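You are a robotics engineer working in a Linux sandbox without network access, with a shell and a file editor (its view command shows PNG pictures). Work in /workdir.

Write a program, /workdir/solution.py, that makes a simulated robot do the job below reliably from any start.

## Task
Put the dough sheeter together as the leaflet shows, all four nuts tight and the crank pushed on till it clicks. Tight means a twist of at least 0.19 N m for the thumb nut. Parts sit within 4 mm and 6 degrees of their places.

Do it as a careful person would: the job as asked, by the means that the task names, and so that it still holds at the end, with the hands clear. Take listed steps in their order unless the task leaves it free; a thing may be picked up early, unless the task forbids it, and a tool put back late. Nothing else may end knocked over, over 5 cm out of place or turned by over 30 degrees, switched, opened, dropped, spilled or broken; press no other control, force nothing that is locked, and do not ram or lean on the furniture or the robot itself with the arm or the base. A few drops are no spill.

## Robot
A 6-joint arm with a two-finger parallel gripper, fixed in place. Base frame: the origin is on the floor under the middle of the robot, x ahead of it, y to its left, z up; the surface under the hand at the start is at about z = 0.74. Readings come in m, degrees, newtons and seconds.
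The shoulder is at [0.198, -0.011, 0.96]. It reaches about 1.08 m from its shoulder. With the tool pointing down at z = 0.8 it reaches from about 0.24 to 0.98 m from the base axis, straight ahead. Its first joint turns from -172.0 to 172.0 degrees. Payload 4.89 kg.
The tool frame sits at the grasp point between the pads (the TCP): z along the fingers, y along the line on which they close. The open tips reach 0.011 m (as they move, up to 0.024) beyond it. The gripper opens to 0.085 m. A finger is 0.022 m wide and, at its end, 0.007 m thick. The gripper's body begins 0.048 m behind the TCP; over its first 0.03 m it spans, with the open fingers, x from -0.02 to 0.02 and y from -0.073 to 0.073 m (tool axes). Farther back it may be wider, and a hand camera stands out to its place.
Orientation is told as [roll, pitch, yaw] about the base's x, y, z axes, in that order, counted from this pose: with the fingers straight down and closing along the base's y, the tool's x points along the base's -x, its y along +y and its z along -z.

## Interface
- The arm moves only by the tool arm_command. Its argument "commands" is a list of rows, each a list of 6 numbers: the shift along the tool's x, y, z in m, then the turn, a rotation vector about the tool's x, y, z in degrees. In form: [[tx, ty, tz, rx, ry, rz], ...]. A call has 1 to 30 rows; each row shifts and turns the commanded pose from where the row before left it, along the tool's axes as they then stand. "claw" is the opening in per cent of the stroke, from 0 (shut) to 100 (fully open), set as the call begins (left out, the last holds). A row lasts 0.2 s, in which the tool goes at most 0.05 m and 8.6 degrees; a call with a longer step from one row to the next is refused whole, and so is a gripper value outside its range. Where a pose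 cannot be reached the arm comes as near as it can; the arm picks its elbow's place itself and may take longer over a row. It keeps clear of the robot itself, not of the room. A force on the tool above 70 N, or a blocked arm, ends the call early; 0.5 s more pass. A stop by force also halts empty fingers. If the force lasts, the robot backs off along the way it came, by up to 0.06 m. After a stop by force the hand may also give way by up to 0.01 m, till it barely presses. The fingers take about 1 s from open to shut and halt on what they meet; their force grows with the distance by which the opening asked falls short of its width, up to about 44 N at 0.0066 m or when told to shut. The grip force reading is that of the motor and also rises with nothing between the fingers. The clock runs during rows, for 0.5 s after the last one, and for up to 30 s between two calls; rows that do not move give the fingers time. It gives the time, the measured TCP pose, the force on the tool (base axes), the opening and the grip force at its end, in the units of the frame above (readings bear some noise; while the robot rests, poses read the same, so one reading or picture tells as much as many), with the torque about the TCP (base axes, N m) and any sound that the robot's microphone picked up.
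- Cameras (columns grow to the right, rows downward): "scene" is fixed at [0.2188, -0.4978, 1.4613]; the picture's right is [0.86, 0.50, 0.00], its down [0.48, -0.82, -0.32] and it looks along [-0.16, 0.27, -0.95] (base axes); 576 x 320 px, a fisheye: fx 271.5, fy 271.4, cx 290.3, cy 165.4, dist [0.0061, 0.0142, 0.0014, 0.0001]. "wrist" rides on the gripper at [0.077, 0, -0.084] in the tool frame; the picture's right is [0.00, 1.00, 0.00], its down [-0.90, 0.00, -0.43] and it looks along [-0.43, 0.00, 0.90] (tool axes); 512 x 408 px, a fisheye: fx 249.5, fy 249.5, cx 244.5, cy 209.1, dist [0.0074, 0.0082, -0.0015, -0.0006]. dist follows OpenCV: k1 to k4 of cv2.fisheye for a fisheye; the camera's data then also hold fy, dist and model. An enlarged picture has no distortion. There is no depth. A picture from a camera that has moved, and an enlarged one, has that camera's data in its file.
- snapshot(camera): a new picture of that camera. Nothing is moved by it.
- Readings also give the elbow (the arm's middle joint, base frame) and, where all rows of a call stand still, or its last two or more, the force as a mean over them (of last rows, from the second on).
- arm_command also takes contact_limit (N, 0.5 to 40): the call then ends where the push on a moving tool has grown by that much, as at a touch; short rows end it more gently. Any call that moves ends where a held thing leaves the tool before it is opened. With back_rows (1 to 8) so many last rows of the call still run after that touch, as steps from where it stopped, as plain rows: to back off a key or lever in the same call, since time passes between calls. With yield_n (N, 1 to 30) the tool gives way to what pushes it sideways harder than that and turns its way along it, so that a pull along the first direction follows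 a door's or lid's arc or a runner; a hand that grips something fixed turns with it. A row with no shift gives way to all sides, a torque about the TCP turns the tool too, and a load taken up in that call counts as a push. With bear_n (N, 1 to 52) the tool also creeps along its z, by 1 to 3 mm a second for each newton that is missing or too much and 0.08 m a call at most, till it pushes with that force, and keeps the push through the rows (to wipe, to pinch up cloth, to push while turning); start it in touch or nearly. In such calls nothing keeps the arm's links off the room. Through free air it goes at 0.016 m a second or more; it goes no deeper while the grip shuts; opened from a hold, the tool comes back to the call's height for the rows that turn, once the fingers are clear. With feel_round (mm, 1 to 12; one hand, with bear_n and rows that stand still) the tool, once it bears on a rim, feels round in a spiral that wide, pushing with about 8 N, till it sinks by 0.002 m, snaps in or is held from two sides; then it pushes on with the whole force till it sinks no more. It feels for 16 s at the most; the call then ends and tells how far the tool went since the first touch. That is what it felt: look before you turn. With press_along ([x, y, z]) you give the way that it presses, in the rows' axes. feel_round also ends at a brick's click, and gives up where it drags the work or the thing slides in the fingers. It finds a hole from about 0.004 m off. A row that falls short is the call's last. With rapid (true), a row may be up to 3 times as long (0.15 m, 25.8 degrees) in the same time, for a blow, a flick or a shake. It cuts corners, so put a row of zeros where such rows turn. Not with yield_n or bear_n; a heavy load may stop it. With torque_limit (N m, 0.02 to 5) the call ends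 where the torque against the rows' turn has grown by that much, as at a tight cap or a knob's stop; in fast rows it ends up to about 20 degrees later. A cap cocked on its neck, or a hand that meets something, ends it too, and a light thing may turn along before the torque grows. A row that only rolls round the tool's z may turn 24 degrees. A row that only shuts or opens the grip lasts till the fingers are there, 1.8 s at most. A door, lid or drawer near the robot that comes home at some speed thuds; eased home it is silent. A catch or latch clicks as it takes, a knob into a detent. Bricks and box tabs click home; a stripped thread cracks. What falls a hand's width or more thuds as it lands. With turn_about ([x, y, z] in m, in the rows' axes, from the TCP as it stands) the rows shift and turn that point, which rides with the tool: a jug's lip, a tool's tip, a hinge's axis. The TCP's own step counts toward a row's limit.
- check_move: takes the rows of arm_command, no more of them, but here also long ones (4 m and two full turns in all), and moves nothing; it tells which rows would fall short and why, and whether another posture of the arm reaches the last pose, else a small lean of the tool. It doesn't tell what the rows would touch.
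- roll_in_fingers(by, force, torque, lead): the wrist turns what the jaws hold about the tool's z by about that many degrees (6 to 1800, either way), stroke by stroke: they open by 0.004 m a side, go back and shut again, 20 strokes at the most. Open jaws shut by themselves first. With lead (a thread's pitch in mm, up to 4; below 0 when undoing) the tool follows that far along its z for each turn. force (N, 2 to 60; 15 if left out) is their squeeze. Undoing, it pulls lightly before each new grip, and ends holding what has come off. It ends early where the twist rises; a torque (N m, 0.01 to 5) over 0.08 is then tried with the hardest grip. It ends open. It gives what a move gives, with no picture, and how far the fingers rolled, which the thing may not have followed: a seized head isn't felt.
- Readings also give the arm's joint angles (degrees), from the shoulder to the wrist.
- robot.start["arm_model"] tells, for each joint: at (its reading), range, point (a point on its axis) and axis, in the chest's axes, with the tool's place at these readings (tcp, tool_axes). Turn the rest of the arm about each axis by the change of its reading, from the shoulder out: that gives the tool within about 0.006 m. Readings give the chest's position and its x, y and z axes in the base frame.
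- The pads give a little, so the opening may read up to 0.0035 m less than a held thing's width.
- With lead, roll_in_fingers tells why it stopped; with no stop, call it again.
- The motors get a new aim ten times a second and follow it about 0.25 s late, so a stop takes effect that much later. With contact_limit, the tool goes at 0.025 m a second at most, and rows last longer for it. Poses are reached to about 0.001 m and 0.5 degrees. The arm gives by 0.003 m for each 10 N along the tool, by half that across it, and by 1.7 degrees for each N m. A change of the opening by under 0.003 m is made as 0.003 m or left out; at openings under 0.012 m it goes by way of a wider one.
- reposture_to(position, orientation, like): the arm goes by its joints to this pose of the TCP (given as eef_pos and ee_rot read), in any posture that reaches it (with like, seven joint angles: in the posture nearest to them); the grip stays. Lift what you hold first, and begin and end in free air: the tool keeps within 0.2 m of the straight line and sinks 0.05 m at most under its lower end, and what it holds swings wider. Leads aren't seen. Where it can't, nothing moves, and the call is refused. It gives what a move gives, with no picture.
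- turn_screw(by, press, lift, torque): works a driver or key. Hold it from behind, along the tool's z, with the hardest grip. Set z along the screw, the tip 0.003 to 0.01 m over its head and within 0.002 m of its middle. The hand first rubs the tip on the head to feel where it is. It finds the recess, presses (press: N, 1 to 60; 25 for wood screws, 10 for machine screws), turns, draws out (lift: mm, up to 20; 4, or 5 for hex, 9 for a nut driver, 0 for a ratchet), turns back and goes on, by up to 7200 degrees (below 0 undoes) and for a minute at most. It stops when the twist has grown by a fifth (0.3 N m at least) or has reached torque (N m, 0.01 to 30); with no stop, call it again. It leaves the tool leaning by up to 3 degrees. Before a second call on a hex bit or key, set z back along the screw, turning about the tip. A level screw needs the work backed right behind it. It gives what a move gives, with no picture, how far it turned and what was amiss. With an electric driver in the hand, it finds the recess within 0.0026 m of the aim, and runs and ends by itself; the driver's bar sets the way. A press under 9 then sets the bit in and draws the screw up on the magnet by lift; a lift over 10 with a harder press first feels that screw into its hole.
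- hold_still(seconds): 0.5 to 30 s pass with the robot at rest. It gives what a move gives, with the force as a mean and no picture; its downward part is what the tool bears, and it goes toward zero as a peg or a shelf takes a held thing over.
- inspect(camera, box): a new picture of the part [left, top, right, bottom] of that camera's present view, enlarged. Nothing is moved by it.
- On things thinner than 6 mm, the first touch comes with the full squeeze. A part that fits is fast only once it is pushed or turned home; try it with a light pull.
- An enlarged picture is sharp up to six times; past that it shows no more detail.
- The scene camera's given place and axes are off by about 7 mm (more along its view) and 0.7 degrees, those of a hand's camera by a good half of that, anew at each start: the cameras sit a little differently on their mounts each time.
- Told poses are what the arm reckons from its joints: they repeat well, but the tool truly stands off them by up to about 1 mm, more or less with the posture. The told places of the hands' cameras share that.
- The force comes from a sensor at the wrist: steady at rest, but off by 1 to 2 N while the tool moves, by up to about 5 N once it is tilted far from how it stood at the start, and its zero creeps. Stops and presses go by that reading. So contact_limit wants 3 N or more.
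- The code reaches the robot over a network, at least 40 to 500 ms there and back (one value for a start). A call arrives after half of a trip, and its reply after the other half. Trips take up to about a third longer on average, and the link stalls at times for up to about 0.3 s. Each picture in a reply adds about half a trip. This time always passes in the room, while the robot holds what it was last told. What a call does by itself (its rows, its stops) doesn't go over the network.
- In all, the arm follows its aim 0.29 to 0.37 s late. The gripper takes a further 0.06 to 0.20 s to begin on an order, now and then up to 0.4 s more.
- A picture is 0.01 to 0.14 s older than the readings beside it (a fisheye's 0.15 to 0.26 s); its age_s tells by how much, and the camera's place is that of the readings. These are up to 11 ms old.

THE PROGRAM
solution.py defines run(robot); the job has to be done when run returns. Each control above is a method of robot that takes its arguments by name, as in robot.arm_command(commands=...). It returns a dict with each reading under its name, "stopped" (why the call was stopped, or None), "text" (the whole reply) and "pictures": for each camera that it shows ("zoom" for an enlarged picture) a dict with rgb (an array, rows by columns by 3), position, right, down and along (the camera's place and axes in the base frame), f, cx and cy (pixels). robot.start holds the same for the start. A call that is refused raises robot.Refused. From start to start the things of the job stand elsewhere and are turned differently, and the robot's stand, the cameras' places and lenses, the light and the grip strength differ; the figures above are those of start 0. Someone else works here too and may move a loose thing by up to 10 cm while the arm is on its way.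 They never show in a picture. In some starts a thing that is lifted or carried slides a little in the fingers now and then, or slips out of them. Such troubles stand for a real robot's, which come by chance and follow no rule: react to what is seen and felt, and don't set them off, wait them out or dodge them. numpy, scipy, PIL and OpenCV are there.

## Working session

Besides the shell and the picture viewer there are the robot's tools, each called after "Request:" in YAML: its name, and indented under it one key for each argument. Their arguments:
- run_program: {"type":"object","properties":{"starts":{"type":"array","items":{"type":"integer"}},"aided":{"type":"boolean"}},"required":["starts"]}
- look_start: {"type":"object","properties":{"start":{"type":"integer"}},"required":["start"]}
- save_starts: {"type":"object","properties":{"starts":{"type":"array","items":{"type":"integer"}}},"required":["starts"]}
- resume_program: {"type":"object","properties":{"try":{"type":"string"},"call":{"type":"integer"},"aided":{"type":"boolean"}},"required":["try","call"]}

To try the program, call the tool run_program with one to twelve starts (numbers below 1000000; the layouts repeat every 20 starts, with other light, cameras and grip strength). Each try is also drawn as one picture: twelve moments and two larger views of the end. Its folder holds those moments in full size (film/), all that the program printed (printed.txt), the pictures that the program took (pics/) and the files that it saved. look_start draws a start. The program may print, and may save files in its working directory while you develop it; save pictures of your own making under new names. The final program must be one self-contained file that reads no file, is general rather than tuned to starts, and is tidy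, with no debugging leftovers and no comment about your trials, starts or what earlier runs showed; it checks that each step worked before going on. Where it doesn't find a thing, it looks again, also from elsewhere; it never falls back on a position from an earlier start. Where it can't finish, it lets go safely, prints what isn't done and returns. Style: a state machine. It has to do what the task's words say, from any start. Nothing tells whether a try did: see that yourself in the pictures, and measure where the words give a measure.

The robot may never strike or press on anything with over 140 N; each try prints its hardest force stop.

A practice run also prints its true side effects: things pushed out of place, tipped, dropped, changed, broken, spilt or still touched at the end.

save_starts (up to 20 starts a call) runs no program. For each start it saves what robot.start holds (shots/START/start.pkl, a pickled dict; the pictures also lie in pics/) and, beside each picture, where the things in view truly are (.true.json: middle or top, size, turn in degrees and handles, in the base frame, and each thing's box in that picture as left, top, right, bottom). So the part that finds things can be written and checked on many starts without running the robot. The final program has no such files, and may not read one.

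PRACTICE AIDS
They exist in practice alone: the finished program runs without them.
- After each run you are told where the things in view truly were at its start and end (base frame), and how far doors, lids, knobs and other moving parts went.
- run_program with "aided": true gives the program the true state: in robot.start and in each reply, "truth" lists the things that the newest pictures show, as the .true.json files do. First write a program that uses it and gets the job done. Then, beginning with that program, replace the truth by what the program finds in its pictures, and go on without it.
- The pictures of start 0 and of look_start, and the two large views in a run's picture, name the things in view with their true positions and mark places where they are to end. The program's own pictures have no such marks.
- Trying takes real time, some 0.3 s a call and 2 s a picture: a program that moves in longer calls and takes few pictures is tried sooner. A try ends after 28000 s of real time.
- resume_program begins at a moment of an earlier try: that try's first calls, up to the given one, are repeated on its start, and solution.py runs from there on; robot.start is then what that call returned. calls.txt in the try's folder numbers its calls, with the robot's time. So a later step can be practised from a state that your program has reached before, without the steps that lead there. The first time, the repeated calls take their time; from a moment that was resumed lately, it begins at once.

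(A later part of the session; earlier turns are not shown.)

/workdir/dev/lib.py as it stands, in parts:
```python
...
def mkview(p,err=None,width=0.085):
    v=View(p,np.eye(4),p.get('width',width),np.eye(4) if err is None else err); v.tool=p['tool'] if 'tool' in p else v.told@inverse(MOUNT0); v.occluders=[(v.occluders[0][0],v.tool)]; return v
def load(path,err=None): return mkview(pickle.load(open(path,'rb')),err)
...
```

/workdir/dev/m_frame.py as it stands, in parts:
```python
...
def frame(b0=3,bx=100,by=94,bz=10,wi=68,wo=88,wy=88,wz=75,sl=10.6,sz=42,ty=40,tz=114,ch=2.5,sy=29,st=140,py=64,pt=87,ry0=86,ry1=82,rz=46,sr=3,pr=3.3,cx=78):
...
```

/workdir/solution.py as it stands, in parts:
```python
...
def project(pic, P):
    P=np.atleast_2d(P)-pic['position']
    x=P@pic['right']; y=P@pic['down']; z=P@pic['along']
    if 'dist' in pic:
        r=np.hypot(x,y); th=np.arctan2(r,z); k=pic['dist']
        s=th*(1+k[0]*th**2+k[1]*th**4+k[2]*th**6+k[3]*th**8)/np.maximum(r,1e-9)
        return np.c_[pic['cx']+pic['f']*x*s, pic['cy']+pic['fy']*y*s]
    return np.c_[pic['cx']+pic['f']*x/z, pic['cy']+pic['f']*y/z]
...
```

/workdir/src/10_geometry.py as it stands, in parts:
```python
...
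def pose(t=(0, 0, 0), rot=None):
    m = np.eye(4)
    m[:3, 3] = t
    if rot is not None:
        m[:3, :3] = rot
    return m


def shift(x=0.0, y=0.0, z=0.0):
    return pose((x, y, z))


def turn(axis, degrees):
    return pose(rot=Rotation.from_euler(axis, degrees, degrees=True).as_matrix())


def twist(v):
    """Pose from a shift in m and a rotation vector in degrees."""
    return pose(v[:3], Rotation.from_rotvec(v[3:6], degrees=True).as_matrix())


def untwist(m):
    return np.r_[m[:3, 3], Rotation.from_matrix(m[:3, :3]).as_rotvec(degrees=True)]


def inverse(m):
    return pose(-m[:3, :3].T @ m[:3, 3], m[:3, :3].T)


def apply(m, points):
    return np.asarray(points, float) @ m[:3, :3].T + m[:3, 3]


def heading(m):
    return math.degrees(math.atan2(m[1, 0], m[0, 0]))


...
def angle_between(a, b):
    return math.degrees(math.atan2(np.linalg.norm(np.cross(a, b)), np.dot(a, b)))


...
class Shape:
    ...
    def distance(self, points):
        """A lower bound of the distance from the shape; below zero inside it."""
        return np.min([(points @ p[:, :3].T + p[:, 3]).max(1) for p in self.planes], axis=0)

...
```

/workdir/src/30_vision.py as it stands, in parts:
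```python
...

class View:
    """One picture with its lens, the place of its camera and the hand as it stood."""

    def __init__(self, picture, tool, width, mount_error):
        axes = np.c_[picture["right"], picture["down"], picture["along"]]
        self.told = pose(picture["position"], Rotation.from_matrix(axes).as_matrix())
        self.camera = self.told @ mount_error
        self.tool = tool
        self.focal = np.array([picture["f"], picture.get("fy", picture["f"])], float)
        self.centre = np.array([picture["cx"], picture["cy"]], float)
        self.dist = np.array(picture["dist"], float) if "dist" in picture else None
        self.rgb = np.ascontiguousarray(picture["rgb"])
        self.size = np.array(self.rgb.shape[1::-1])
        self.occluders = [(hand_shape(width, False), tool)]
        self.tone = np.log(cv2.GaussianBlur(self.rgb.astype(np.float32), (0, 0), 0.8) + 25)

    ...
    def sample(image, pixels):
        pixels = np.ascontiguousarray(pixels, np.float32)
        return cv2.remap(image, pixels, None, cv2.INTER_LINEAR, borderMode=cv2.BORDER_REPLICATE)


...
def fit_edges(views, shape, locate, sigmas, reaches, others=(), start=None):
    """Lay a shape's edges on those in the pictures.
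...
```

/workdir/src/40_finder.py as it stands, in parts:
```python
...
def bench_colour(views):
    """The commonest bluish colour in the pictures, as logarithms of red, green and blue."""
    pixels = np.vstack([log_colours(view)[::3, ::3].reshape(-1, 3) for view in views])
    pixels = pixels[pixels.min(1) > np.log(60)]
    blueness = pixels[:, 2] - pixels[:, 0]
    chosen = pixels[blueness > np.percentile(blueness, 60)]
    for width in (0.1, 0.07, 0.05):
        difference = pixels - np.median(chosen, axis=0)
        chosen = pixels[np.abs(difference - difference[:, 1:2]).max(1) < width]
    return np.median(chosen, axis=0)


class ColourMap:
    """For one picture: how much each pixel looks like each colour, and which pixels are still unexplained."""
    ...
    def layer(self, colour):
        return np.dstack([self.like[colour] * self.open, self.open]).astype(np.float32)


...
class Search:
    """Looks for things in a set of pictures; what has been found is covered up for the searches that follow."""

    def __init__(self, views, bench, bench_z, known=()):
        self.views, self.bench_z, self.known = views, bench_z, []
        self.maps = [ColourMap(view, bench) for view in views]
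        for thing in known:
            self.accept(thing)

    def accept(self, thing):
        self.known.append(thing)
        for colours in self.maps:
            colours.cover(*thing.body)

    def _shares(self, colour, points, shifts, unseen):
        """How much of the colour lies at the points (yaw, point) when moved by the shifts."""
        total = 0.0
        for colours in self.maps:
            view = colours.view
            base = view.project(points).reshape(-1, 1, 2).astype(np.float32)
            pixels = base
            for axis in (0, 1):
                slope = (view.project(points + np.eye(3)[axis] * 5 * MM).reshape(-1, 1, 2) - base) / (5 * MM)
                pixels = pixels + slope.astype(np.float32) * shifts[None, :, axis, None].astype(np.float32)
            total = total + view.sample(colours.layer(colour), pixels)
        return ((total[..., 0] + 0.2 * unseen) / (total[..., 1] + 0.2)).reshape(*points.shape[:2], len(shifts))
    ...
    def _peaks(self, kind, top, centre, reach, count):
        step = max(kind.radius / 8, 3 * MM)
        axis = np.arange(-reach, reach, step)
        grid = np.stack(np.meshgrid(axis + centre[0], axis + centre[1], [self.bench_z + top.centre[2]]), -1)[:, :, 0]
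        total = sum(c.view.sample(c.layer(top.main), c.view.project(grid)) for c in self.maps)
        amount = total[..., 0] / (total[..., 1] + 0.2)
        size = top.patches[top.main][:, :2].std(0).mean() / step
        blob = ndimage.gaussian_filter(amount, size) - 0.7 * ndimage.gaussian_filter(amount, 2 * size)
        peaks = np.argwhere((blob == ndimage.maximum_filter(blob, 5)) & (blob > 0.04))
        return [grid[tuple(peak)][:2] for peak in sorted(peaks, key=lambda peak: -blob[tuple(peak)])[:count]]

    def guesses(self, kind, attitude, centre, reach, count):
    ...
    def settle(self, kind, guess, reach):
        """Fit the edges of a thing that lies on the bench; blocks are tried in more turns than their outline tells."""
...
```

View /workdir/pics/m.png

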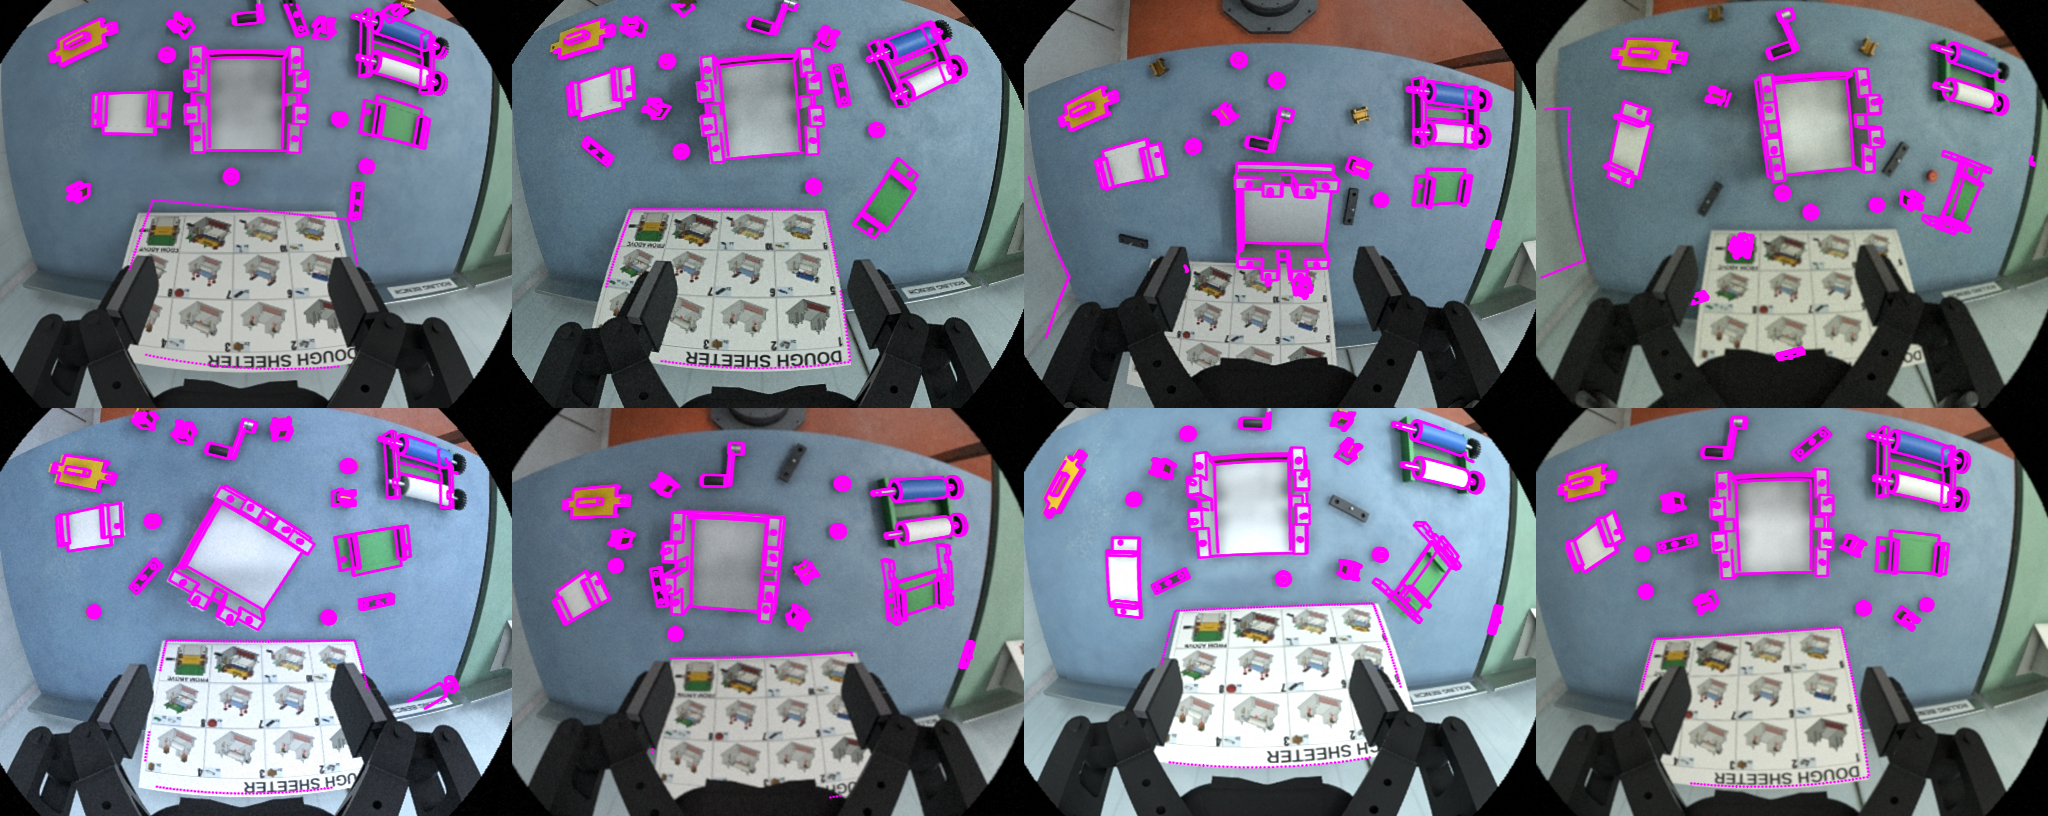

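```bash
cd /workdir; cat > src/50_arm.py <<'E'


# ---------------------------------------------------------------- the arm

DOWN = pose(rot=np.diag([-1.0, 1.0, -1.0]))
FULL_WIDTH = 0.085
STILL = [0.0] * 6


class Trouble(Exception):
    """A step did not go as it should."""


def tool_pose(position, yaw, pitch=0.0):
    return shift(*position) @ turn("z", yaw) @ turn("y", pitch) @ DOWN


def raised(m, height):
    return shift(z=height) @ m


class Links:
    """The arm's measures, enough to tell what it reaches and how far its first and last joints then stand."""

    def __init__(self, start):
        model = start["arm_model"]
        points, axes = np.array(model["point"]) + start["chest position"], np.array(model["axis"])
        tcp, tool_axes = np.array(model["tcp"]) + start["chest position"], np.array(model["tool_axes"]).T
        side = axes[1]
        self.base = np.r_[points[0, :2], points[1, 2]]
        self.hand = (tcp - points[5]) @ tool_axes[:, 2]
        wrist = tcp - self.hand * tool_axes[:, 2]
        self.offset = (wrist - self.base) @ side
        self.knuckle = np.linalg.norm(np.cross(wrist - points[4], side))
        self.length = sum(np.linalg.norm(np.cross(points[i] - points[j], side)) for i, j in ((1, 3), (3, 4)))
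        self.last_range = model["range"][6][1]

    def solve(self, tool):
        """The arm's spare length (m) and the angles of its first and last joints at this tool pose."""
        wrist = tool[:3, 3] - self.hand * tool[:3, 2] - self.base
        first = math.atan2(wrist[1], wrist[0]) - math.asin(min(self.offset / math.hypot(*wrist[:2]), 1))
        side = np.array([-math.sin(first), math.cos(first), 0])
        outward = np.cross(tool[:3, 2], side)
        span = wrist - self.knuckle * outward / np.linalg.norm(outward) - self.offset * side
        last = math.atan2(-side @ tool[:3, 0], side @ tool[:3, 1])
        return self.length - np.linalg.norm(span), math.degrees(first), -math.degrees(last)

    def reaches(self, tool, spare=0.003, spare_turn=6.0):
        length, _, last = self.solve(tool)
        return length > spare and abs(last) < self.last_range - spare_turn

    def drawn_in(self, tool, spare=0.012):
        """The pose, moved toward the base as far as it takes to reach it."""
        for _ in range(6):
            lack = spare - self.solve(tool)[0]
            if lack <= 0:
                break
            inward = (self.base - tool[:3, 3]) * (1, 1, 0)
            tool = shift(*inward / np.linalg.norm(inward) * (lack + MM)) @ tool
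        return tool


class Arm:
    """The robot's controls in terms of poses. `aim` is the pose last asked for, `tool` the one last measured."""

    def __init__(self, robot):
        self.robot = robot
        self.links = Links(robot.start)
        self.mount_error = np.eye(4)
        self.heard = ""
        self.read(robot.start)
        self.aim = self.tool

    def read(self, reply):
        self.tool = pose(reply["eef_pos"], Rotation.from_euler("xyz", reply["ee_rot"], degrees=True).as_matrix()) @ DOWN
        self.width, self.force = reply["width"], np.array(reply["wrist_force"])
        self.stopped, self.text = reply["stopped"], reply["text"]
        log_reply(reply)  # DEV
        return reply

    def command(self, rows, **options):
        for first in range(0, len(rows), 30):
            log("  cmd", len(rows[first:first + 30]), np.sum(rows[first:first + 30], 0) * (1e3, 1e3, 1e3, 1, 1, 1), options)  # DEV
            self.read(self.robot.arm_command(commands=[list(map(float, row)) for row in rows[first:first + 30]],
                                             **options))
            if self.stopped:
                self.aim = self.tool
                return False
        return True

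    def rows_between(self, start, goal, step):
        """Rows along a straight line that start and end gently and keep the last joint within its range."""
        (_, first0, last0), (_, first1, last1) = self.links.solve(start), self.links.solve(goal)
        spin = (first1 - first0) - (last1 - last0)
        rest = untwist(inverse(turn("z", spin) @ start) @ goal)[3:]
        way = goal[:3, 3] - start[:3, 3]
        size = max(np.linalg.norm(way) / step, (abs(spin) + np.linalg.norm(rest)) / 8.0)
        count = math.ceil(size) + (2 if size > 1.5 else 0) or 1
        paces = np.minimum(np.minimum(np.arange(1, count + 1), np.arange(count, 0, -1)) * 0.5, 1.0)
        rows, before = [], start
        for part in np.cumsum(paces) / paces.sum():
            now = turn("z", spin * part) @ start @ twist(np.r_[0, 0, 0, rest * part])
            now[:3, 3] = start[:3, 3] + way * part
            rows.append(untwist(inverse(before) @ now))
            before = now
        return rows

    def try_move(self, *goals, step=0.04, **options):
        """Go through the poses; tells whether the arm got to the end without being stopped."""
        rows = []
        for goal in goals:
            rows += self.rows_between(self.aim, goal, step)
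            self.aim = goal
        return self.command(rows, **options)

    def move(self, *goals, **options):
        if not self.try_move(*goals, **options):
            raise Trouble("the arm was stopped: " + self.stopped)
        error = untwist(inverse(self.tool) @ self.aim)
        if np.linalg.norm(error[:3]) > 0.012 or np.linalg.norm(error[3:]) > 4:
            self.aim = self.tool
            raise Trouble("the arm fell short of a pose")

    def rest(self, seconds=0.5):
        self.read(self.robot.hold_still(seconds=seconds))

    def trim(self, tolerance=0.3 * MM, turn_tolerance=0.3, tries=4):
        """In free air: take out what is left between the measured pose and the aim."""
        for _ in range(tries):
            error = untwist(inverse(self.tool) @ self.aim)
            log("  trim", error * (1e3, 1e3, 1e3, 1, 1, 1))  # DEV
            if np.linalg.norm(error[:2]) < tolerance and abs(error[2]) < 2 * tolerance \
                    and np.abs(error[3:]).max() < turn_tolerance:
                return
            self.command([0.8 * error, STILL, STILL])

    def set_width(self, width, rows=3):
        self.command([STILL] * rows, claw=float(np.clip(100 * width / FULL_WIDTH, 0, 100)))

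    def _view(self, reply, name):
        self.read(reply)
        log_picture(reply["pictures"][name], self)  # DEV
        return View(reply["pictures"][name], self.tool, self.width, self.mount_error)

    def snapshot(self):
        return self._view(self.robot.snapshot(camera="wrist"), "wrist")

    def zoom(self, whole, points, margin=12):
        """An enlarged picture of these points; `whole` is a snapshot from the present pose."""
        pixels = np.clip(whole.project(points), 0, whole.size)
        half = np.clip(np.ptp(pixels, axis=0).max() / 2 + margin, 45, 170)
        middle = np.clip((pixels.min(0) + pixels.max(0)) / 2, half, whole.size - half)
        part = [int(round(edge)) for edge in np.r_[middle - half, middle + half]]
        return self._view(self.robot.inspect(camera="wrist", box=part), "zoom")
E
cat > dev/devlog.py <<'E'


import pickle, time
np.set_printoptions(precision=2, suppress=True, linewidth=200)
_LOG = open("log.txt", "w")
_N = dict(pic=0, call=0)
def log(*a):
    print(*a, file=_LOG, flush=True)
def log_reply(r):
    extra = [l for l in r["text"].split("\n") if not l.startswith(("time_s", "eef_pos", "ee_rot", "wrist_force", "moment", "width", "grasp_force", "joint", "elbow", "chest", "truth"))]
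    log(f"   #{_N['call']} t={r['time_s']}", r["eef_pos"], r["ee_rot"], "F", r["wrist_force"], "M", r["moment"], "w", r["width"], r["grasp_force"], "q6", r["joint angles"][-1], *extra)
    _N["call"] += 1
def log_picture(pic, arm):
    pickle.dump(dict(pic, tool=arm.tool, width=arm.width, err=arm.mount_error), open(f"v{_N['pic']:03d}.pkl", "wb"))
    log("  picture", _N["pic"]); _N["pic"] += 1
def fmt(m):
    return f"({m[0,3]*1e3:.1f} {m[1,3]*1e3:.1f} {m[2,3]*1e3:.1f} | {heading(m):.1f} tilt {angle_between(m[:3,2],(0,0,1)):.1f})"
def fmt6(m):
    return str(untwist(m) * (1e3, 1e3, 1e3, 1, 1, 1))
E
cat > build.py <<'E'
import sys,glob,re
final='final' in sys.argv
extra=[a for a in sys.argv[1:] if a.endswith('.py')]
parts=[open(f).read() for f in sorted(glob.glob('/workdir/src/*.py'))]
if not final: parts.insert(1 if not parts[0].startswith('"""') or 'import' in parts[0] else 2,open('/workdir/dev/devlog.py').read())
text=''.join(parts)+''.join('\n\n'+open(f).read() for f in extra)
if final: text=''.join(l for l in text.splitlines(True) if not l.rstrip().endswith('# DEV'))
compile(text,'solution.py','exec'); open('/workdir/solution.py','w').write(text); print(len(text.splitlines()),'lines')
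E
cat >> dev/lib.py <<'E'
def log(*a): pass
def fmt(m): return f"({m[0,3]*1e3:.1f} {m[1,3]*1e3:.1f} {m[2,3]*1e3:.1f} | {heading(m):.1f} tilt {angle_between(m[:3,2],(0,0,1)):.1f})"
def fmt6(m): return str((untwist(m) * (1e3, 1e3, 1e3, 1, 1, 1)).round(2))
def vload(run,n,err=None):
    p=pickle.load(open(f'/workdir/runs/{run}/v{n:03d}.pkl','rb')); return mkview(p,p['err'] if err is None else err)
E
cat > dev/t1.py <<'E'
exec(open('/workdir/dev/lib.py').read())
st=pickle.load(open('/workdir/shots/3/start.pkl','rb')); L=Links(st); print(vars(L))
for p,yaw,pitch,q in [((0.7353,-0.2838,1.1293),-45.2,5.4,(-33.7,40.4,11.5)),((0.1405,-0.5938,1.1301),-44.9,14.7,(-91,66.5,-45.1)),((.5594,-.5593,1.0506),69.7,0,(-58.5,56.7,-128.2)),((.5596,-.5593,1.051),-20,-60.1,(-71.7,103,-32.2))]:
    print(L.solve(tool_pose(p,yaw,pitch)),q, .817-np.sqrt(.425**2+.392**2+2*.425*.392*np.cos(np.radians(q[1]))))
E
python3 dev/t1.py
```

```text
{'base': array([ 0.0601, -0.0001,  0.96  ]), 'hand': np.float64(0.24204994999999999), 'offset': np.float64(0.13400119667592247), 'knuckle': np.float64(0.09998772955131473), 'length': np.float64(0.8169612820874949), 'last_range': 175.0}
(np.float64(0.05012685233475056), -33.69513245357008, 11.455161207016245) (-33.7, 40.4, 11.5) 0.05016653433014495
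(np.float64(0.13417624586757737), -90.90923213397446, -45.05604110333935) (-91, 66.5, -45.1) 0.13351467479843282
(np.float64(0.09779432159633006), -58.53566508166644, -128.23566508166644) (-58.5, 56.7, -128.2) 0.09781754543302612
(np.float64(0.3080937839004704), -71.70197192646913, -32.26174409684185) (-71.7, 103, -32.2) 0.3077502491972881
```

```bash
cd /workdir; python3 - <<'E'
s=open('src/40_finder.py').read()
s=s.replace('''    chosen = pixels[blueness > np.percentile(blueness, 60)]''','''    chosen = pixels[(blueness > np.percentile(blueness, 80)) & (blueness < np.percentile(blueness, 95))]''')
s=s.replace('''        self.maps = [ColourMap(view, bench) for view in views]
        for thing in known:
            self.accept(thing)
''','''        self.maps = [ColourMap(view, bench) for view in views]
        for thing in known:
            self.accept(thing)

    def _amount(self, colour, centre, reach, step, height):
        """A grid of points at a height over the bench, and how much of the colour shows at each."""
        axis = np.arange(-reach, reach, step)
        grid = np.stack(np.meshgrid(axis + centre[0], axis + centre[1], [self.bench_z + height]), -1)[:, :, 0]
        total = sum(c.view.sample(c.layer(colour), c.view.project(grid)) for c in self.maps)
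        return grid, total[..., 0] / (total[..., 1] + 0.2)

    def bench_outline(self):
        """The corners of the bench's top."""
        grid, amount = self._amount("bench", (0, 0), 1.3, 0.008, 0)
        labels, count = ndimage.label(ndimage.binary_opening(amount > 0.5, iterations=2))
        if not count:
            return None
        largest = labels == 1 + np.bincount(labels.ravel())[1:].argmax()
        return cv2.convexHull(grid[largest][:, :2].astype(np.float32))
''')
s=s.replace('''    def __init__(self, views, bench, bench_z, known=()):
        self.views, self.bench_z, self.known = views, bench_z, []''','''    def __init__(self, views, bench, bench_z, outline=None, known=()):
        self.views, self.bench_z, self.outline, self.known = views, bench_z, outline, []''')
a=s.index("        axis = np.arange(-reach, reach, step)\n        grid = np.stack(np.meshgrid(axis + centre[0], axis + centre[1], [self.bench_z + top"); b=s.index("        size = top.patches")
s=s[:a]+"        grid, amount = self._amount(top.main, centre, reach, step, top.centre[2])\n"+s[b:]
s=s.replace('''        return [grid[tuple(peak)][:2] for peak in sorted(peaks, key=lambda peak: -blob[tuple(peak)])[:count]]
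''','''        spots = [grid[tuple(peak)][:2] for peak in sorted(peaks, key=lambda peak: -blob[tuple(peak)])]
        return [spot for spot in spots if self.on_bench(spot)][:count]

    def on_bench(self, spot):
        return self.outline is None or cv2.pointPolygonTest(self.outline, tuple(map(float, spot[:2])), True) > 0.012
''')
s+='''
    def find(self, kinds, count, centre=(0, 0), reach=1.15, least=0.2):
        """Up to so many things of these like-coloured kinds that rest on the bench, the surest first."""
        fits = []
        guesses = self.guesses(kinds[0], shift(z=kinds[0].rest), centre, reach, count + 4)
        for colour_score, guess in guesses:
            if colour_score > max(0.3, 0.6 * guesses[0][0]):
                thing = max((self.settle(kind, guess, max(4 * MM, kind.radius / 18)) for kind in kinds),
                            key=lambda fit: fit.score)
                log("  guess", thing.kind.name, round(colour_score, 2), round(thing.score, 2), fmt(thing.place))  # DEV
                fits.append((colour_score * thing.score, thing))
        found = []
        for score, thing in sorted(fits, key=lambda fit: -fit[0]):
            if score > least and len(found) < count and not any(overlap(thing, other) for other in self.known):
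                found.append(thing)
                self.accept(thing)
        return found


def gap_between(shape_a, place_a, shape_b, place_b):
    """About how far two shapes are apart; below zero where they overlap."""
    relative = inverse(place_b) @ place_a
    return min(shape_b.distance(apply(relative, shape_a.points)).min(),
               shape_a.distance(apply(inverse(relative), shape_b.points)).min())


def overlap(a, b):
    apart = np.linalg.norm(a.middle - b.middle)
    return apart < a.kind.radius + b.kind.radius and (apart < 8 * MM or gap_between(*a.body, *b.body) < -3.5 * MM)
'''
open('src/40_finder.py','w').write(s)
E
cat > src/60_bench.py <<'E'


# ---------------------------------------------------------------- what is where on the bench

SURVEY_Z = 1.13
STOCK = (((BLUE_ROLLER,), 1), ((WHITE_ROLLER,), 1), ((GUARD,), 1), ((GREEN_TABLE,), 1), ((WHITE_TABLE,), 1),
         ((CRANK,), 1), ((BAR,), 2), ((SHORT_BLOCK, TALL_BLOCK), 4), ((NUT,), 4))


def bearing(point):
    return math.degrees(math.atan2(point[1], point[0]))


def survey_pose(direction, distance, pitch):
    return tool_pose(apply(turn("z", direction), (distance, 0, SURVEY_Z)), direction, pitch)


class Bench:
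    """The things as last seen, and the ways of looking for them."""

    def __init__(self, arm):
        self.arm = arm
        self.z, self.colour, self.outline = BENCH_Z, None, None
        self.frame = None
        self.loose, self.fixtures = [], []

    def look_from(self, tool):
        self.arm.move(self.arm.links.drawn_in(tool), step=0.048)
        self.arm.rest()
        return self.arm.snapshot()

    def find_frame(self):
        start = bearing(self.arm.tool[:3, 3])
        self.arm.move(raised(self.arm.aim, SURVEY_Z - self.arm.aim[2, 3]))
        views = []
        for offset in (0, -25, 25, -50, 50):
            views.append(self.look_from(survey_pose(start + offset, 0.68, 5)))
            self.colour = bench_colour(views)
            found = Search(views, self.colour, self.z).find((FRAME,), 1, least=0.25)
            if found:
                self.frame = found[0]
                return True
        return False

    def survey(self):
        middle = bearing(self.frame.middle)
        spots = [(-28, 0.6, 10), (-22, 0.8, 5), (0, 0.78, 5), (22, 0.8, 5), (28, 0.6, 10)]
        if bearing(self.arm.tool[:3, 3]) > middle:
            spots.reverse()
        return [self.look_from(survey_pose(middle + offset, distance, pitch)) for offset, distance, pitch in spots]

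    def calibrate(self, far_views):
        """Find how the hand's camera truly sits, from pictures of the frame taken from all round."""
        over, ahead = self.frame.place[:3, 3], bearing(self.frame.middle)
        views = list(far_views)
        for yaw, pitch, height in ((0, 25, 0.28), (-110, 0, 0.2), (-37, 0, 0.2), (37, 0, 0.2), (110, 0, 0.2)):
            whole = self.look_from(tool_pose(over + (0, 0, height), ahead + yaw, pitch))
            views += [whole, self.arm.zoom(whole, apply(self.frame.place, FRAME.shape.corners), 0)]
        guess = self.frame.place
        sigmas = (0.02, 0.02, MM, 0, 0, 3) + (0.005,) * 3 + (0.5,) * 3
        params, score = fit_edges(views, FRAME.shape,
                                  lambda p, k: inverse(views[k].told @ twist(p[6:])) @ guess @ twist(p[:6]),
                                  sigmas, np.array([10, 8, 6, 4, 3, 2, 1.5, 1]) * MM)
        self.arm.mount_error = twist(params[6:])
        self.frame.place = guess @ twist(params[:6])
        self.z = self.frame.place[2, 3]
        for view in far_views:
            view.camera = view.told @ self.arm.mount_error
        log("calibrated", round(score, 2), fmt6(self.arm.mount_error), fmt(self.frame.place))  # DEV
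        return score > 0.5
E
cat > dev/x1.py <<'E'
def run(robot):
    arm=Arm(robot); b=Bench(arm)
    ok=b.find_frame(); print(ok,_N['pic'],fmt(b.frame.place))
    V=b.survey()
    b.colour=bench_colour(V)
    f=Search(V,b.colour,b.z).find((FRAME,),1,b.frame.middle,0.2)
    b.frame=f[0]
    ok=b.calibrate(V); print(ok,fmt6(arm.mount_error),fmt(b.frame.place))
    arm.move(raised(arm.aim,0.1))
E
python3 build.py dev/x1.py
```

```text
934 lines
```

Request:
run_program:
  starts: [2,3,4,15,17,19]

```text
start 2: the program crashed; ended at 4 s after 4 calls; force stops 0; side effects: none; picture: runs/009_start2/film.png
truly, at the start (base frame, m): sheeter frame middle [0.611, -0.574, 0.811], turned -46.0 degrees; short bearing block middle [0.573, -0.329, 0.752], turned -116.0 degrees; tall bearing block middle [0.642, -0.401, 0.763], turned -152.0 degrees; clamp bar middle [0.704, -0.465, 0.751], turned -139.0 degrees; short bearing block middle [0.227, -0.53, 0.752], turned 161.0 degrees; tall bearing block middle [0.396, -0.511, 0.763], turned -10.0 degrees; clamp bar middle [0.412, -0.881, 0.751], turned -56.0 degrees; white roller middle [0.735, -0.186, 0.771], turned -40.0 degrees; blue roller middle [0.667, -0.136, 0.771], turned -40.0 degrees; green dough table middle [0.841, -0.258, 0.753], turned 49.0 degrees; white dough table middle [0.296, -0.733, 0.753], turned 53.0 degrees; finger guard middle [0.13, -0.708, 0.756], turned 55.0 degrees; thumb nut middle [0.418, -0.4, 0.749], turned -139.0 degrees; thumb nut middle [0.738, -0.407, 0.749], turned -155.0 degrees; thumb nut middle [0.341, -0.42, 0.749], turned -66.0 degrees; thumb nut middle [0.39, -0.6, 0.749], turned 14.0 degrees
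truly, at the end (base frame, m): sheeter frame middle [0.611, -0.574, 0.811], turned -46.0 degrees; short bearing block middle [0.573, -0.329, 0.752], turned -116.0 degrees; tall bearing block middle [0.642, -0.401, 0.763], turned -152.0 degrees; clamp bar middle [0.704, -0.465, 0.751], turned -139.0 degrees; short bearing block middle [0.227, -0.53, 0.752], turned 161.0 degrees; tall bearing block middle [0.396, -0.511, 0.763], turned -10.0 degrees; clamp bar middle [0.412, -0.881, 0.751], turned -56.0 degrees; white roller middle [0.735, -0.186, 0.771], turned -40.0 degrees; blue roller middle [0.667, -0.136, 0.771], turned -40.0 degrees; green dough table middle [0.841, -0.258, 0.753], turned 49.0 degrees; white dough table middle [0.296, -0.733, 0.753], turned 53.0 degrees; finger guard middle [0.13, -0.708, 0.756], turned 55.0 degrees; thumb nut middle [0.418, -0.4, 0.749], turned -139.0 degrees; thumb nut middle [0.738, -0.407, 0.749], turned -155.0 degrees; thumb nut middle [0.341, -0.42, 0.749], turned -66.0 degrees; thumb nut middle [0.39, -0.6, 0.749], turned 14.0 degrees
Traceback (most recent call last):
  File "solution.py", line 928, in run
    ok=b.find_frame(); print(ok,_N['pic'],fmt(b.frame.place))
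  File "solution.py", line 890, in find_frame
    views.append(self.look_from(survey_pose(start + offset, 0.68, 5)))
                 ~~~~~~~~~~~~~~^^^^^^^^^^^^^^^^^^^^^^^^^^^^^^^^^^^^^^
  File "solution.py", line 883, in look_from
    return self.arm.snapshot()
           ~~~~~~~~~~~~~~~~~^^
  File "solution.py", line 845, in snapshot
    return self._view(self.robot.snapshot(camera="wrist"), "wrist")
           ~~~~~~~~~~^^^^^^^^^^^^^^^^^^^^^^^^^^^^^^^^^^^^^^^^^^^^^^
  File "solution.py", line 840, in _view
    self.read(reply)
    ~~~~~~~~~^^^^^^^
  File "solution.py", line 774, in read
    self.tool = pose(reply["eef_pos"], Rotation.from_euler("xyz", reply["ee_rot"], degrees=True).as_matrix()) @ DOWN
                     ~~~~~^^^^^^^^^^^
KeyError: 'eef_pos'

start 3: the program crashed; ended at 7 s after 4 calls; force stops 0; side effects: none; picture: runs/009_start3/film.png
truly, at the start (base frame, m): sheeter frame middle [0.514, -0.413, 0.811], turned -128.0 degrees; short bearing block middle [0.476, -0.226, 0.752], turned -69.0 degrees; tall bearing block middle [0.781, -0.362, 0.763], turned -119.0 degrees; clamp bar middle [0.686, -0.334, 0.751], turned -166.0 degrees; short bearing block middle [0.221, -0.386, 0.752], turned 139.0 degrees; tall bearing block middle [0.352, -0.501, 0.763], turned 23.0 degrees; clamp bar middle [0.473, -0.671, 0.751], turned -170.0 degrees; white roller middle [0.702, -0.087, 0.771], turned -46.0 degrees; blue roller middle [0.638, -0.032, 0.771], turned -46.0 degrees; green dough table middle [0.899, -0.242, 0.753], turned -60.0 degrees; white dough table middle [0.257, -0.71, 0.753], turned -68.0 degrees; finger guard middle [0.161, -0.535, 0.756], turned -150.0 degrees; thumb nut middle [0.733, -0.428, 0.749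], turned -133.0 degrees; thumb nut middle [0.777, -0.287, 0.749], turned -37.0 degrees; thumb nut middle [0.569, -0.554, 0.749], turned 37.0 degrees; thumb nut middle [0.64, -0.542, 0.749], turned -146.0 degrees
truly, at the end (base frame, m): sheeter frame middle [0.514, -0.413, 0.811], turned -128.0 degrees; short bearing block middle [0.476, -0.226, 0.752], turned -69.0 degrees; tall bearing block middle [0.781, -0.362, 0.763], turned -119.0 degrees; clamp bar middle [0.686, -0.334, 0.751], turned -166.0 degrees; short bearing block middle [0.221, -0.386, 0.752], turned 139.0 degrees; tall bearing block middle [0.352, -0.501, 0.763], turned 23.0 degrees; clamp bar middle [0.473, -0.671, 0.751], turned -170.0 degrees; white roller middle [0.702, -0.087, 0.771], turned -46.0 degrees; blue roller middle [0.638, -0.032, 0.771], turned -46.0 degrees; green dough table middle [0.899, -0.242, 0.753], turned -60.0 degrees; white dough table middle [0.257, -0.71, 0.753], turned -68.0 degrees; finger guard middle [0.161, -0.535, 0.756], turned -150.0 degrees; thumb nut middle [0.733, -0.428, 0.749], turned -133.0 degrees; thumb nut middle [0.777, -0.287, 0.749], turned -37.0 degrees; thumb nut middle [0.569, -0.554, 0.749], turned 37.0 degrees; thumb nut middle [0.64, -0.542, 0.749], turned -146.0 degrees
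Traceback (most recent call last):
  File "solution.py", line 928, in run
    ok=b.find_frame(); print(ok,_N['pic'],fmt(b.frame.place))
  File "solution.py", line 890, in find_frame
    views.append(self.look_from(survey_pose(start + offset, 0.68, 5)))
                 ~~~~~~~~~~~~~~^^^^^^^^^^^^^^^^^^^^^^^^^^^^^^^^^^^^^^
  File "solution.py", line 883, in look_from
    return self.arm.snapshot()
           ~~~~~~~~~~~~~~~~~^^
  File "solution.py", line 845, in snapshot
    return self._view(self.robot.snapshot(camera="wrist"), "wrist")
           ~~~~~~~~~~^^^^^^^^^^^^^^^^^^^^^^^^^^^^^^^^^^^^^^^^^^^^^^
  File "solution.py", line 840, in _view
    self.read(reply)
    ~~~~~~~~~^^^^^^^
  File "solution.py", line 774, in read
    self.tool = pose(reply["eef_pos"], Rotation.from_euler("xyz", reply["ee_rot"], degrees=True).as_matrix()) @ DOWN
                     ~~~~~^^^^^^^^^^^
KeyError: 'eef_pos'

start 4: the program crashed; ended at 7 s after 4 calls; force stops 0; side effects: none; picture: runs/009_start4/film.png
truly, at the start (base frame, m): sheeter frame middle [0.498, -0.506, 0.811], turned -77.0 degrees; short bearing block middle [0.556, -0.283, 0.752], turned -137.0 degrees; tall bearing block middle [0.381, -0.279, 0.763], turned 53.0 degrees; clamp bar middle [0.77, -0.358, 0.751], turned 146.0 degrees; short bearing block middle [0.258, -0.404, 0.752], turned -59.0 degrees; tall bearing block middle [0.174, -0.431, 0.763], turned -68.0 degrees; clamp bar middle [0.387, -0.664, 0.751], turned -2.0 degrees; white roller middle [0.657, -0.119, 0.771], turned -45.0 degrees; blue roller middle [0.592, -0.065, 0.771], turned -45.0 degrees; green dough table middle [0.681, -0.295, 0.753], turned -122.0 degrees; white dough table middle [0.22, -0.673, 0.753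], turned -135.0 degrees; finger guard middle [0.119, -0.596, 0.756], turned 24.0 degrees; thumb nut middle [0.517, -0.226, 0.749], turned 89.0 degrees; thumb nut middle [0.714, -0.465, 0.749], turned 36.0 degrees; thumb nut middle [0.337, -0.813, 0.749], turned 74.0 degrees; thumb nut middle [0.33, -0.567, 0.749], turned 132.0 degrees
truly, at the end (base frame, m): sheeter frame middle [0.498, -0.506, 0.811], turned -77.0 degrees; short bearing block middle [0.556, -0.283, 0.752], turned -137.0 degrees; tall bearing block middle [0.381, -0.279, 0.763], turned 53.0 degrees; clamp bar middle [0.77, -0.358, 0.751], turned 146.0 degrees; short bearing block middle [0.258, -0.404, 0.752], turned -59.0 degrees; tall bearing block middle [0.174, -0.431, 0.763], turned -68.0 degrees; clamp bar middle [0.387, -0.664, 0.751], turned -2.0 degrees; white roller middle [0.657, -0.119, 0.771], turned -45.0 degrees; blue roller middle [0.592, -0.065, 0.771], turned -45.0 degrees; green dough table middle [0.681, -0.295, 0.753], turned -122.0 degrees; white dough table middle [0.22, -0.673, 0.753], turned -135.0 degrees; finger guard middle [0.119, -0.596, 0.756], turned 24.0 degrees; thumb nut middle [0.517, -0.226, 0.749], turned 89.0 degrees; thumb nut middle [0.714, -0.465, 0.749], turned 36.0 degrees; thumb nut middle [0.337, -0.813, 0.749], turned 74.0 degrees; thumb nut middle [0.33, -0.567, 0.749], turned 132.0 degrees
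Traceback (most recent call last):
  File "solution.py", line 928, in run
    ok=b.find_frame(); print(ok,_N['pic'],fmt(b.frame.place))
  File "solution.py", line 890, in find_frame
    views.append(self.look_from(survey_pose(start + offset, 0.68, 5)))
                 ~~~~~~~~~~~~~~^^^^^^^^^^^^^^^^^^^^^^^^^^^^^^^^^^^^^^
  File "solution.py", line 883, in look_from
    return self.arm.snapshot()
           ~~~~~~~~~~~~~~~~~^^
  File "solution.py", line 845, in snapshot
    return self._view(self.robot.snapshot(camera="wrist"), "wrist")
           ~~~~~~~~~~^^^^^^^^^^^^^^^^^^^^^^^^^^^^^^^^^^^^^^^^^^^^^^
  File "solution.py", line 840, in _view
    self.read(reply)
    ~~~~~~~~~^^^^^^^
  File "solution.py", line 774, in read
    self.tool = pose(reply["eef_pos"], Rotation.from_euler("xyz", reply["ee_rot"], degrees=True).as_matrix()) @ DOWN
                     ~~~~~^^^^^^^^^^^
KeyError: 'eef_pos'

start 15: the program crashed; ended at 5 s after 4 calls; force stops 0; side effects: none; picture: runs/009_start15/film.png
truly, at the start (base frame, m): sheeter frame middle [0.638, -0.406, 0.811], turned 45.0 degrees; short bearing block middle [0.509, -0.302, 0.752], turned 106.0 degrees; tall bearing block middle [0.328, -0.43, 0.763], turned -75.0 degrees; clamp bar middle [0.421, -0.283, 0.751], turned -140.0 degrees; short bearing block middle [0.312, -0.523, 0.752], turned -128.0 degrees; tall bearing block middle [0.467, -0.456, 0.763], turned -131.0 degrees; clamp bar middle [0.515, -0.677, 0.751], turned -180.0 degrees; white roller middle [0.742, -0.159, 0.771], turned -48.0 degrees; blue roller middle [0.681, -0.102, 0.771], turned -48.0 degrees; green dough table middle [0.782, -0.255, 0.753], turned 43.0 degrees; white dough table middle [0.405, -0.812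, 0.753], turned -62.0 degrees; finger guard middle [0.21, -0.614, 0.756], turned 26.0 degrees; thumb nut middle [0.889, -0.349, 0.749], turned -34.0 degrees; thumb nut middle [0.551, -0.237, 0.749], turned -101.0 degrees; thumb nut middle [0.494, -0.539, 0.749], turned -118.0 degrees; thumb nut middle [0.413, -0.602, 0.749], turned -70.0 degrees
truly, at the end (base frame, m): sheeter frame middle [0.638, -0.406, 0.811], turned 45.0 degrees; short bearing block middle [0.509, -0.302, 0.752], turned 106.0 degrees; tall bearing block middle [0.328, -0.43, 0.763], turned -75.0 degrees; clamp bar middle [0.421, -0.283, 0.751], turned -140.0 degrees; short bearing block middle [0.312, -0.523, 0.752], turned -128.0 degrees; tall bearing block middle [0.467, -0.456, 0.763], turned -131.0 degrees; clamp bar middle [0.515, -0.677, 0.751], turned -180.0 degrees; white roller middle [0.742, -0.159, 0.771], turned -48.0 degrees; blue roller middle [0.681, -0.102, 0.771], turned -48.0 degrees; green dough table middle [0.782, -0.255, 0.753], turned 43.0 degrees; white dough table middle [0.405, -0.812, 0.753], turned -62.0 degrees; finger guard middle [0.21, -0.614, 0.756], turned 26.0 degrees; thumb nut middle [0.889, -0.349, 0.749], turned -34.0 degrees; thumb nut middle [0.551, -0.237, 0.749], turned -101.0 degrees; thumb nut middle [0.494, -0.539, 0.749], turned -118.0 degrees; thumb nut middle [0.413, -0.602, 0.749], turned -70.0 degrees
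Traceback (most recent call last):
  File "solution.py", line 928, in run
    ok=b.find_frame(); print(ok,_N['pic'],fmt(b.frame.place))
  File "solution.py", line 890, in find_frame
    views.append(self.look_from(survey_pose(start + offset, 0.68, 5)))
                 ~~~~~~~~~~~~~~^^^^^^^^^^^^^^^^^^^^^^^^^^^^^^^^^^^^^^
  File "solution.py", line 883, in look_from
    return self.arm.snapshot()
           ~~~~~~~~~~~~~~~~~^^
  File "solution.py", line 845, in snapshot
    return self._view(self.robot.snapshot(camera="wrist"), "wrist")
           ~~~~~~~~~~^^^^^^^^^^^^^^^^^^^^^^^^^^^^^^^^^^^^^^^^^^^^^^
  File "solution.py", line 840, in _view
    self.read(reply)
    ~~~~~~~~~^^^^^^^
  File "solution.py", line 774, in read
    self.tool = pose(reply["eef_pos"], Rotation.from_euler("xyz", reply["ee_rot"], degrees=True).as_matrix()) @ DOWN
                     ~~~~~^^^^^^^^^^^
KeyError: 'eef_pos'

start 17: the program crashed; ended at 5 s after 4 calls; force stops 0; side effects: none; picture: runs/009_start17/film.png
truly, at the start (base frame, m): sheeter frame middle [0.588, -0.49, 0.811], turned -148.0 degrees; short bearing block middle [0.632, -0.319, 0.752], turned -54.0 degrees; tall bearing block middle [0.754, -0.437, 0.763], turned -33.0 degrees; clamp bar middle [0.543, -0.249, 0.751], turned -72.0 degrees; short bearing block middle [0.573, -0.711, 0.752], turned -95.0 degrees; tall bearing block middle [0.403, -0.583, 0.763], turned -105.0 degrees; clamp bar middle [0.473, -0.648, 0.751], turned -160.0 degrees; white roller middle [0.789, -0.158, 0.771], turned -29.0 degrees; blue roller middle [0.711, -0.124, 0.771], turned -29.0 degrees; green dough table middle [0.944, -0.287, 0.753], turned -75.0 degrees; white dough table middle [0.255, -0.763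, 0.753], turned 44.0 degrees; finger guard middle [0.159, -0.695, 0.756], turned -147.0 degrees; thumb nut middle [0.805, -0.399, 0.749], turned 99.0 degrees; thumb nut middle [0.753, -0.321, 0.749], turned 81.0 degrees; thumb nut middle [0.639, -0.652, 0.749], turned 45.0 degrees; thumb nut middle [0.376, -0.795, 0.749], turned 164.0 degrees
truly, at the end (base frame, m): sheeter frame middle [0.588, -0.49, 0.811], turned -148.0 degrees; short bearing block middle [0.632, -0.319, 0.752], turned -54.0 degrees; tall bearing block middle [0.754, -0.437, 0.763], turned -33.0 degrees; clamp bar middle [0.543, -0.249, 0.751], turned -72.0 degrees; short bearing block middle [0.573, -0.711, 0.752], turned -95.0 degrees; tall bearing block middle [0.403, -0.583, 0.763], turned -105.0 degrees; clamp bar middle [0.473, -0.648, 0.751], turned -160.0 degrees; white roller middle [0.789, -0.158, 0.771], turned -29.0 degrees; blue roller middle [0.711, -0.124, 0.771], turned -29.0 degrees; green dough table middle [0.944, -0.287, 0.753], turned -75.0 degrees; white dough table middle [0.255, -0.763, 0.753], turned 44.0 degrees; finger guard middle [0.159, -0.695, 0.756], turned -147.0 degrees; thumb nut middle [0.805, -0.399, 0.749], turned 99.0 degrees; thumb nut middle [0.753, -0.321, 0.749], turned 81.0 degrees; thumb nut middle [0.639, -0.652, 0.749], turned 45.0 degrees; thumb nut middle [0.376, -0.795, 0.749], turned 164.0 degrees
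Traceback (most recent call last):
  File "solution.py", line 928, in run
    ok=b.find_frame(); print(ok,_N['pic'],fmt(b.frame.place))
  File "solution.py", line 890, in find_frame
    views.append(self.look_from(survey_pose(start + offset, 0.68, 5)))
                 ~~~~~~~~~~~~~~^^^^^^^^^^^^^^^^^^^^^^^^^^^^^^^^^^^^^^
  File "solution.py", line 883, in look_from
    return self.arm.snapshot()
           ~~~~~~~~~~~~~~~~~^^
  File "solution.py", line 845, in snapshot
    return self._view(self.robot.snapshot(camera="wrist"), "wrist")
           ~~~~~~~~~~^^^^^^^^^^^^^^^^^^^^^^^^^^^^^^^^^^^^^^^^^^^^^^
  File "solution.py", line 840, in _view
    self.read(reply)
    ~~~~~~~~~^^^^^^^
  File "solution.py", line 774, in read
    self.tool = pose(reply["eef_pos"], Rotation.from_euler("xyz", reply["ee_rot"], degrees=True).as_matrix()) @ DOWN
                     ~~~~~^^^^^^^^^^^
KeyError: 'eef_pos'

start 19: the program crashed; ended at 5 s after 4 calls; force stops 0; side effects: none; picture: runs/009_start19/film.png
truly, at the start (base frame, m): sheeter frame middle [0.434, -0.428, 0.811], turned -133.0 degrees; short bearing block middle [0.449, -0.08, 0.752], turned 29.0 degrees; tall bearing block middle [0.392, -0.191, 0.763], turned -150.0 degrees; clamp bar middle [0.632, -0.248, 0.751], turned -30.0 degrees; short bearing block middle [0.303, -0.554, 0.752], turned 4.0 degrees; tall bearing block middle [0.051, -0.491, 0.763], turned 50.0 degrees; clamp bar middle [0.248, -0.411, 0.751], turned 114.0 degrees; white roller middle [0.601, -0.178, 0.771], turned -50.0 degrees; blue roller middle [0.542, -0.117, 0.771], turned -50.0 degrees; green dough table middle [0.804, -0.242, 0.753], turned -108.0 degrees; white dough table middle [0.171, -0.619, 0.753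], turned 57.0 degrees; finger guard middle [0.088, -0.541, 0.756], turned -135.0 degrees; thumb nut middle [0.377, -0.582, 0.749], turned 118.0 degrees; thumb nut middle [0.493, -0.569, 0.749], turned -123.0 degrees; thumb nut middle [0.396, -0.638, 0.749], turned -161.0 degrees; thumb nut middle [0.145, -0.399, 0.749], turned -121.0 degrees
truly, at the end (base frame, m): sheeter frame middle [0.434, -0.428, 0.811], turned -133.0 degrees; short bearing block middle [0.449, -0.08, 0.752], turned 29.0 degrees; tall bearing block middle [0.392, -0.191, 0.763], turned -150.0 degrees; clamp bar middle [0.632, -0.248, 0.751], turned -30.0 degrees; short bearing block middle [0.303, -0.554, 0.752], turned 4.0 degrees; tall bearing block middle [0.051, -0.491, 0.763], turned 50.0 degrees; clamp bar middle [0.248, -0.411, 0.751], turned 114.0 degrees; white roller middle [0.601, -0.178, 0.771], turned -50.0 degrees; blue roller middle [0.542, -0.117, 0.771], turned -50.0 degrees; green dough table middle [0.804, -0.242, 0.753], turned -108.0 degrees; white dough table middle [0.171, -0.619, 0.753], turned 57.0 degrees; finger guard middle [0.088, -0.541, 0.756], turned -135.0 degrees; thumb nut middle [0.377, -0.582, 0.749], turned 118.0 degrees; thumb nut middle [0.493, -0.569, 0.749], turned -123.0 degrees; thumb nut middle [0.396, -0.638, 0.749], turned -161.0 degrees; thumb nut middle [0.145, -0.399, 0.749], turned -121.0 degrees
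Traceback (most recent call last):
  File "solution.py", line 928, in run
    ok=b.find_frame(); print(ok,_N['pic'],fmt(b.frame.place))
  File "solution.py", line 890, in find_frame
    views.append(self.look_from(survey_pose(start + offset, 0.68, 5)))
                 ~~~~~~~~~~~~~~^^^^^^^^^^^^^^^^^^^^^^^^^^^^^^^^^^^^^^
  File "solution.py", line 883, in look_from
    return self.arm.snapshot()
           ~~~~~~~~~~~~~~~~~^^
  File "solution.py", line 845, in snapshot
    return self._view(self.robot.snapshot(camera="wrist"), "wrist")
           ~~~~~~~~~~^^^^^^^^^^^^^^^^^^^^^^^^^^^^^^^^^^^^^^^^^^^^^^
  File "solution.py", line 840, in _view
    self.read(reply)
    ~~~~~~~~~^^^^^^^
  File "solution.py", line 774, in read
    self.tool = pose(reply["eef_pos"], Rotation.from_euler("xyz", reply["ee_rot"], degrees=True).as_matrix()) @ DOWN
                     ~~~~~^^^^^^^^^^^
KeyError: 'eef_pos'
```

```bash
cd /workdir; python3 - <<'E'
s=open('src/50_arm.py').read()
s=s.replace('''        self.aim = self.tool

    def read''','''        self.aim = self.tool
        self.mount = inverse(self.tool) @ camera_pose(robot.start["pictures"]["wrist"])

    def read''',1)
s=s.replace('''    def _view(self, reply, name):
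        self.read(reply)
        log_picture(reply["pictures"][name], self)  # DEV
        return View(reply["pictures"][name], self.tool, self.width, self.mount_error)
''','''    def _view(self, picture):
        self.tool = camera_pose(picture) @ inverse(self.mount)
        log_picture(picture, self)  # DEV
        return View(picture, self.tool, self.width, self.mount_error)
''')
s=s.replace('''self._view(self.robot.snapshot(camera="wrist"), "wrist")''','''self._view(self.robot.snapshot(camera="wrist")["pictures"]["wrist"])''')
s=s.replace('''self._view(self.robot.inspect(camera="wrist", box=part), "zoom")''','''self._view(self.robot.inspect(camera="wrist", box=part)["pictures"]["zoom"])''')
open('src/50_arm.py','w').write(s)
s=open('src/30_vision.py').read()
s=s.replace('''        axes = np.c_[picture["right"], picture["down"], picture["along"]]
        self.told = pose(picture["position"], Rotation.from_matrix(axes).as_matrix())
''','''        self.told = camera_pose(picture)
''')
s=s.replace('''class View:''','''def camera_pose(picture):
    axes = np.c_[picture["right"], picture["down"], picture["along"]]
    return pose(picture["position"], Rotation.from_matrix(axes).as_matrix())


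class View:''')
open('src/30_vision.py','w').write(s)
s=open('dev/devlog.py').read()
s=s.replace('''log("  picture", _N["pic"]); _N["pic"] += 1''','''log(f"  #{_N['call']} picture", _N["pic"]); _N["pic"] += 1; _N["call"] += 1''')
open('dev/devlog.py','w').write(s)
E
python3 build.py dev/x1.py
```

```text
939 lines
```

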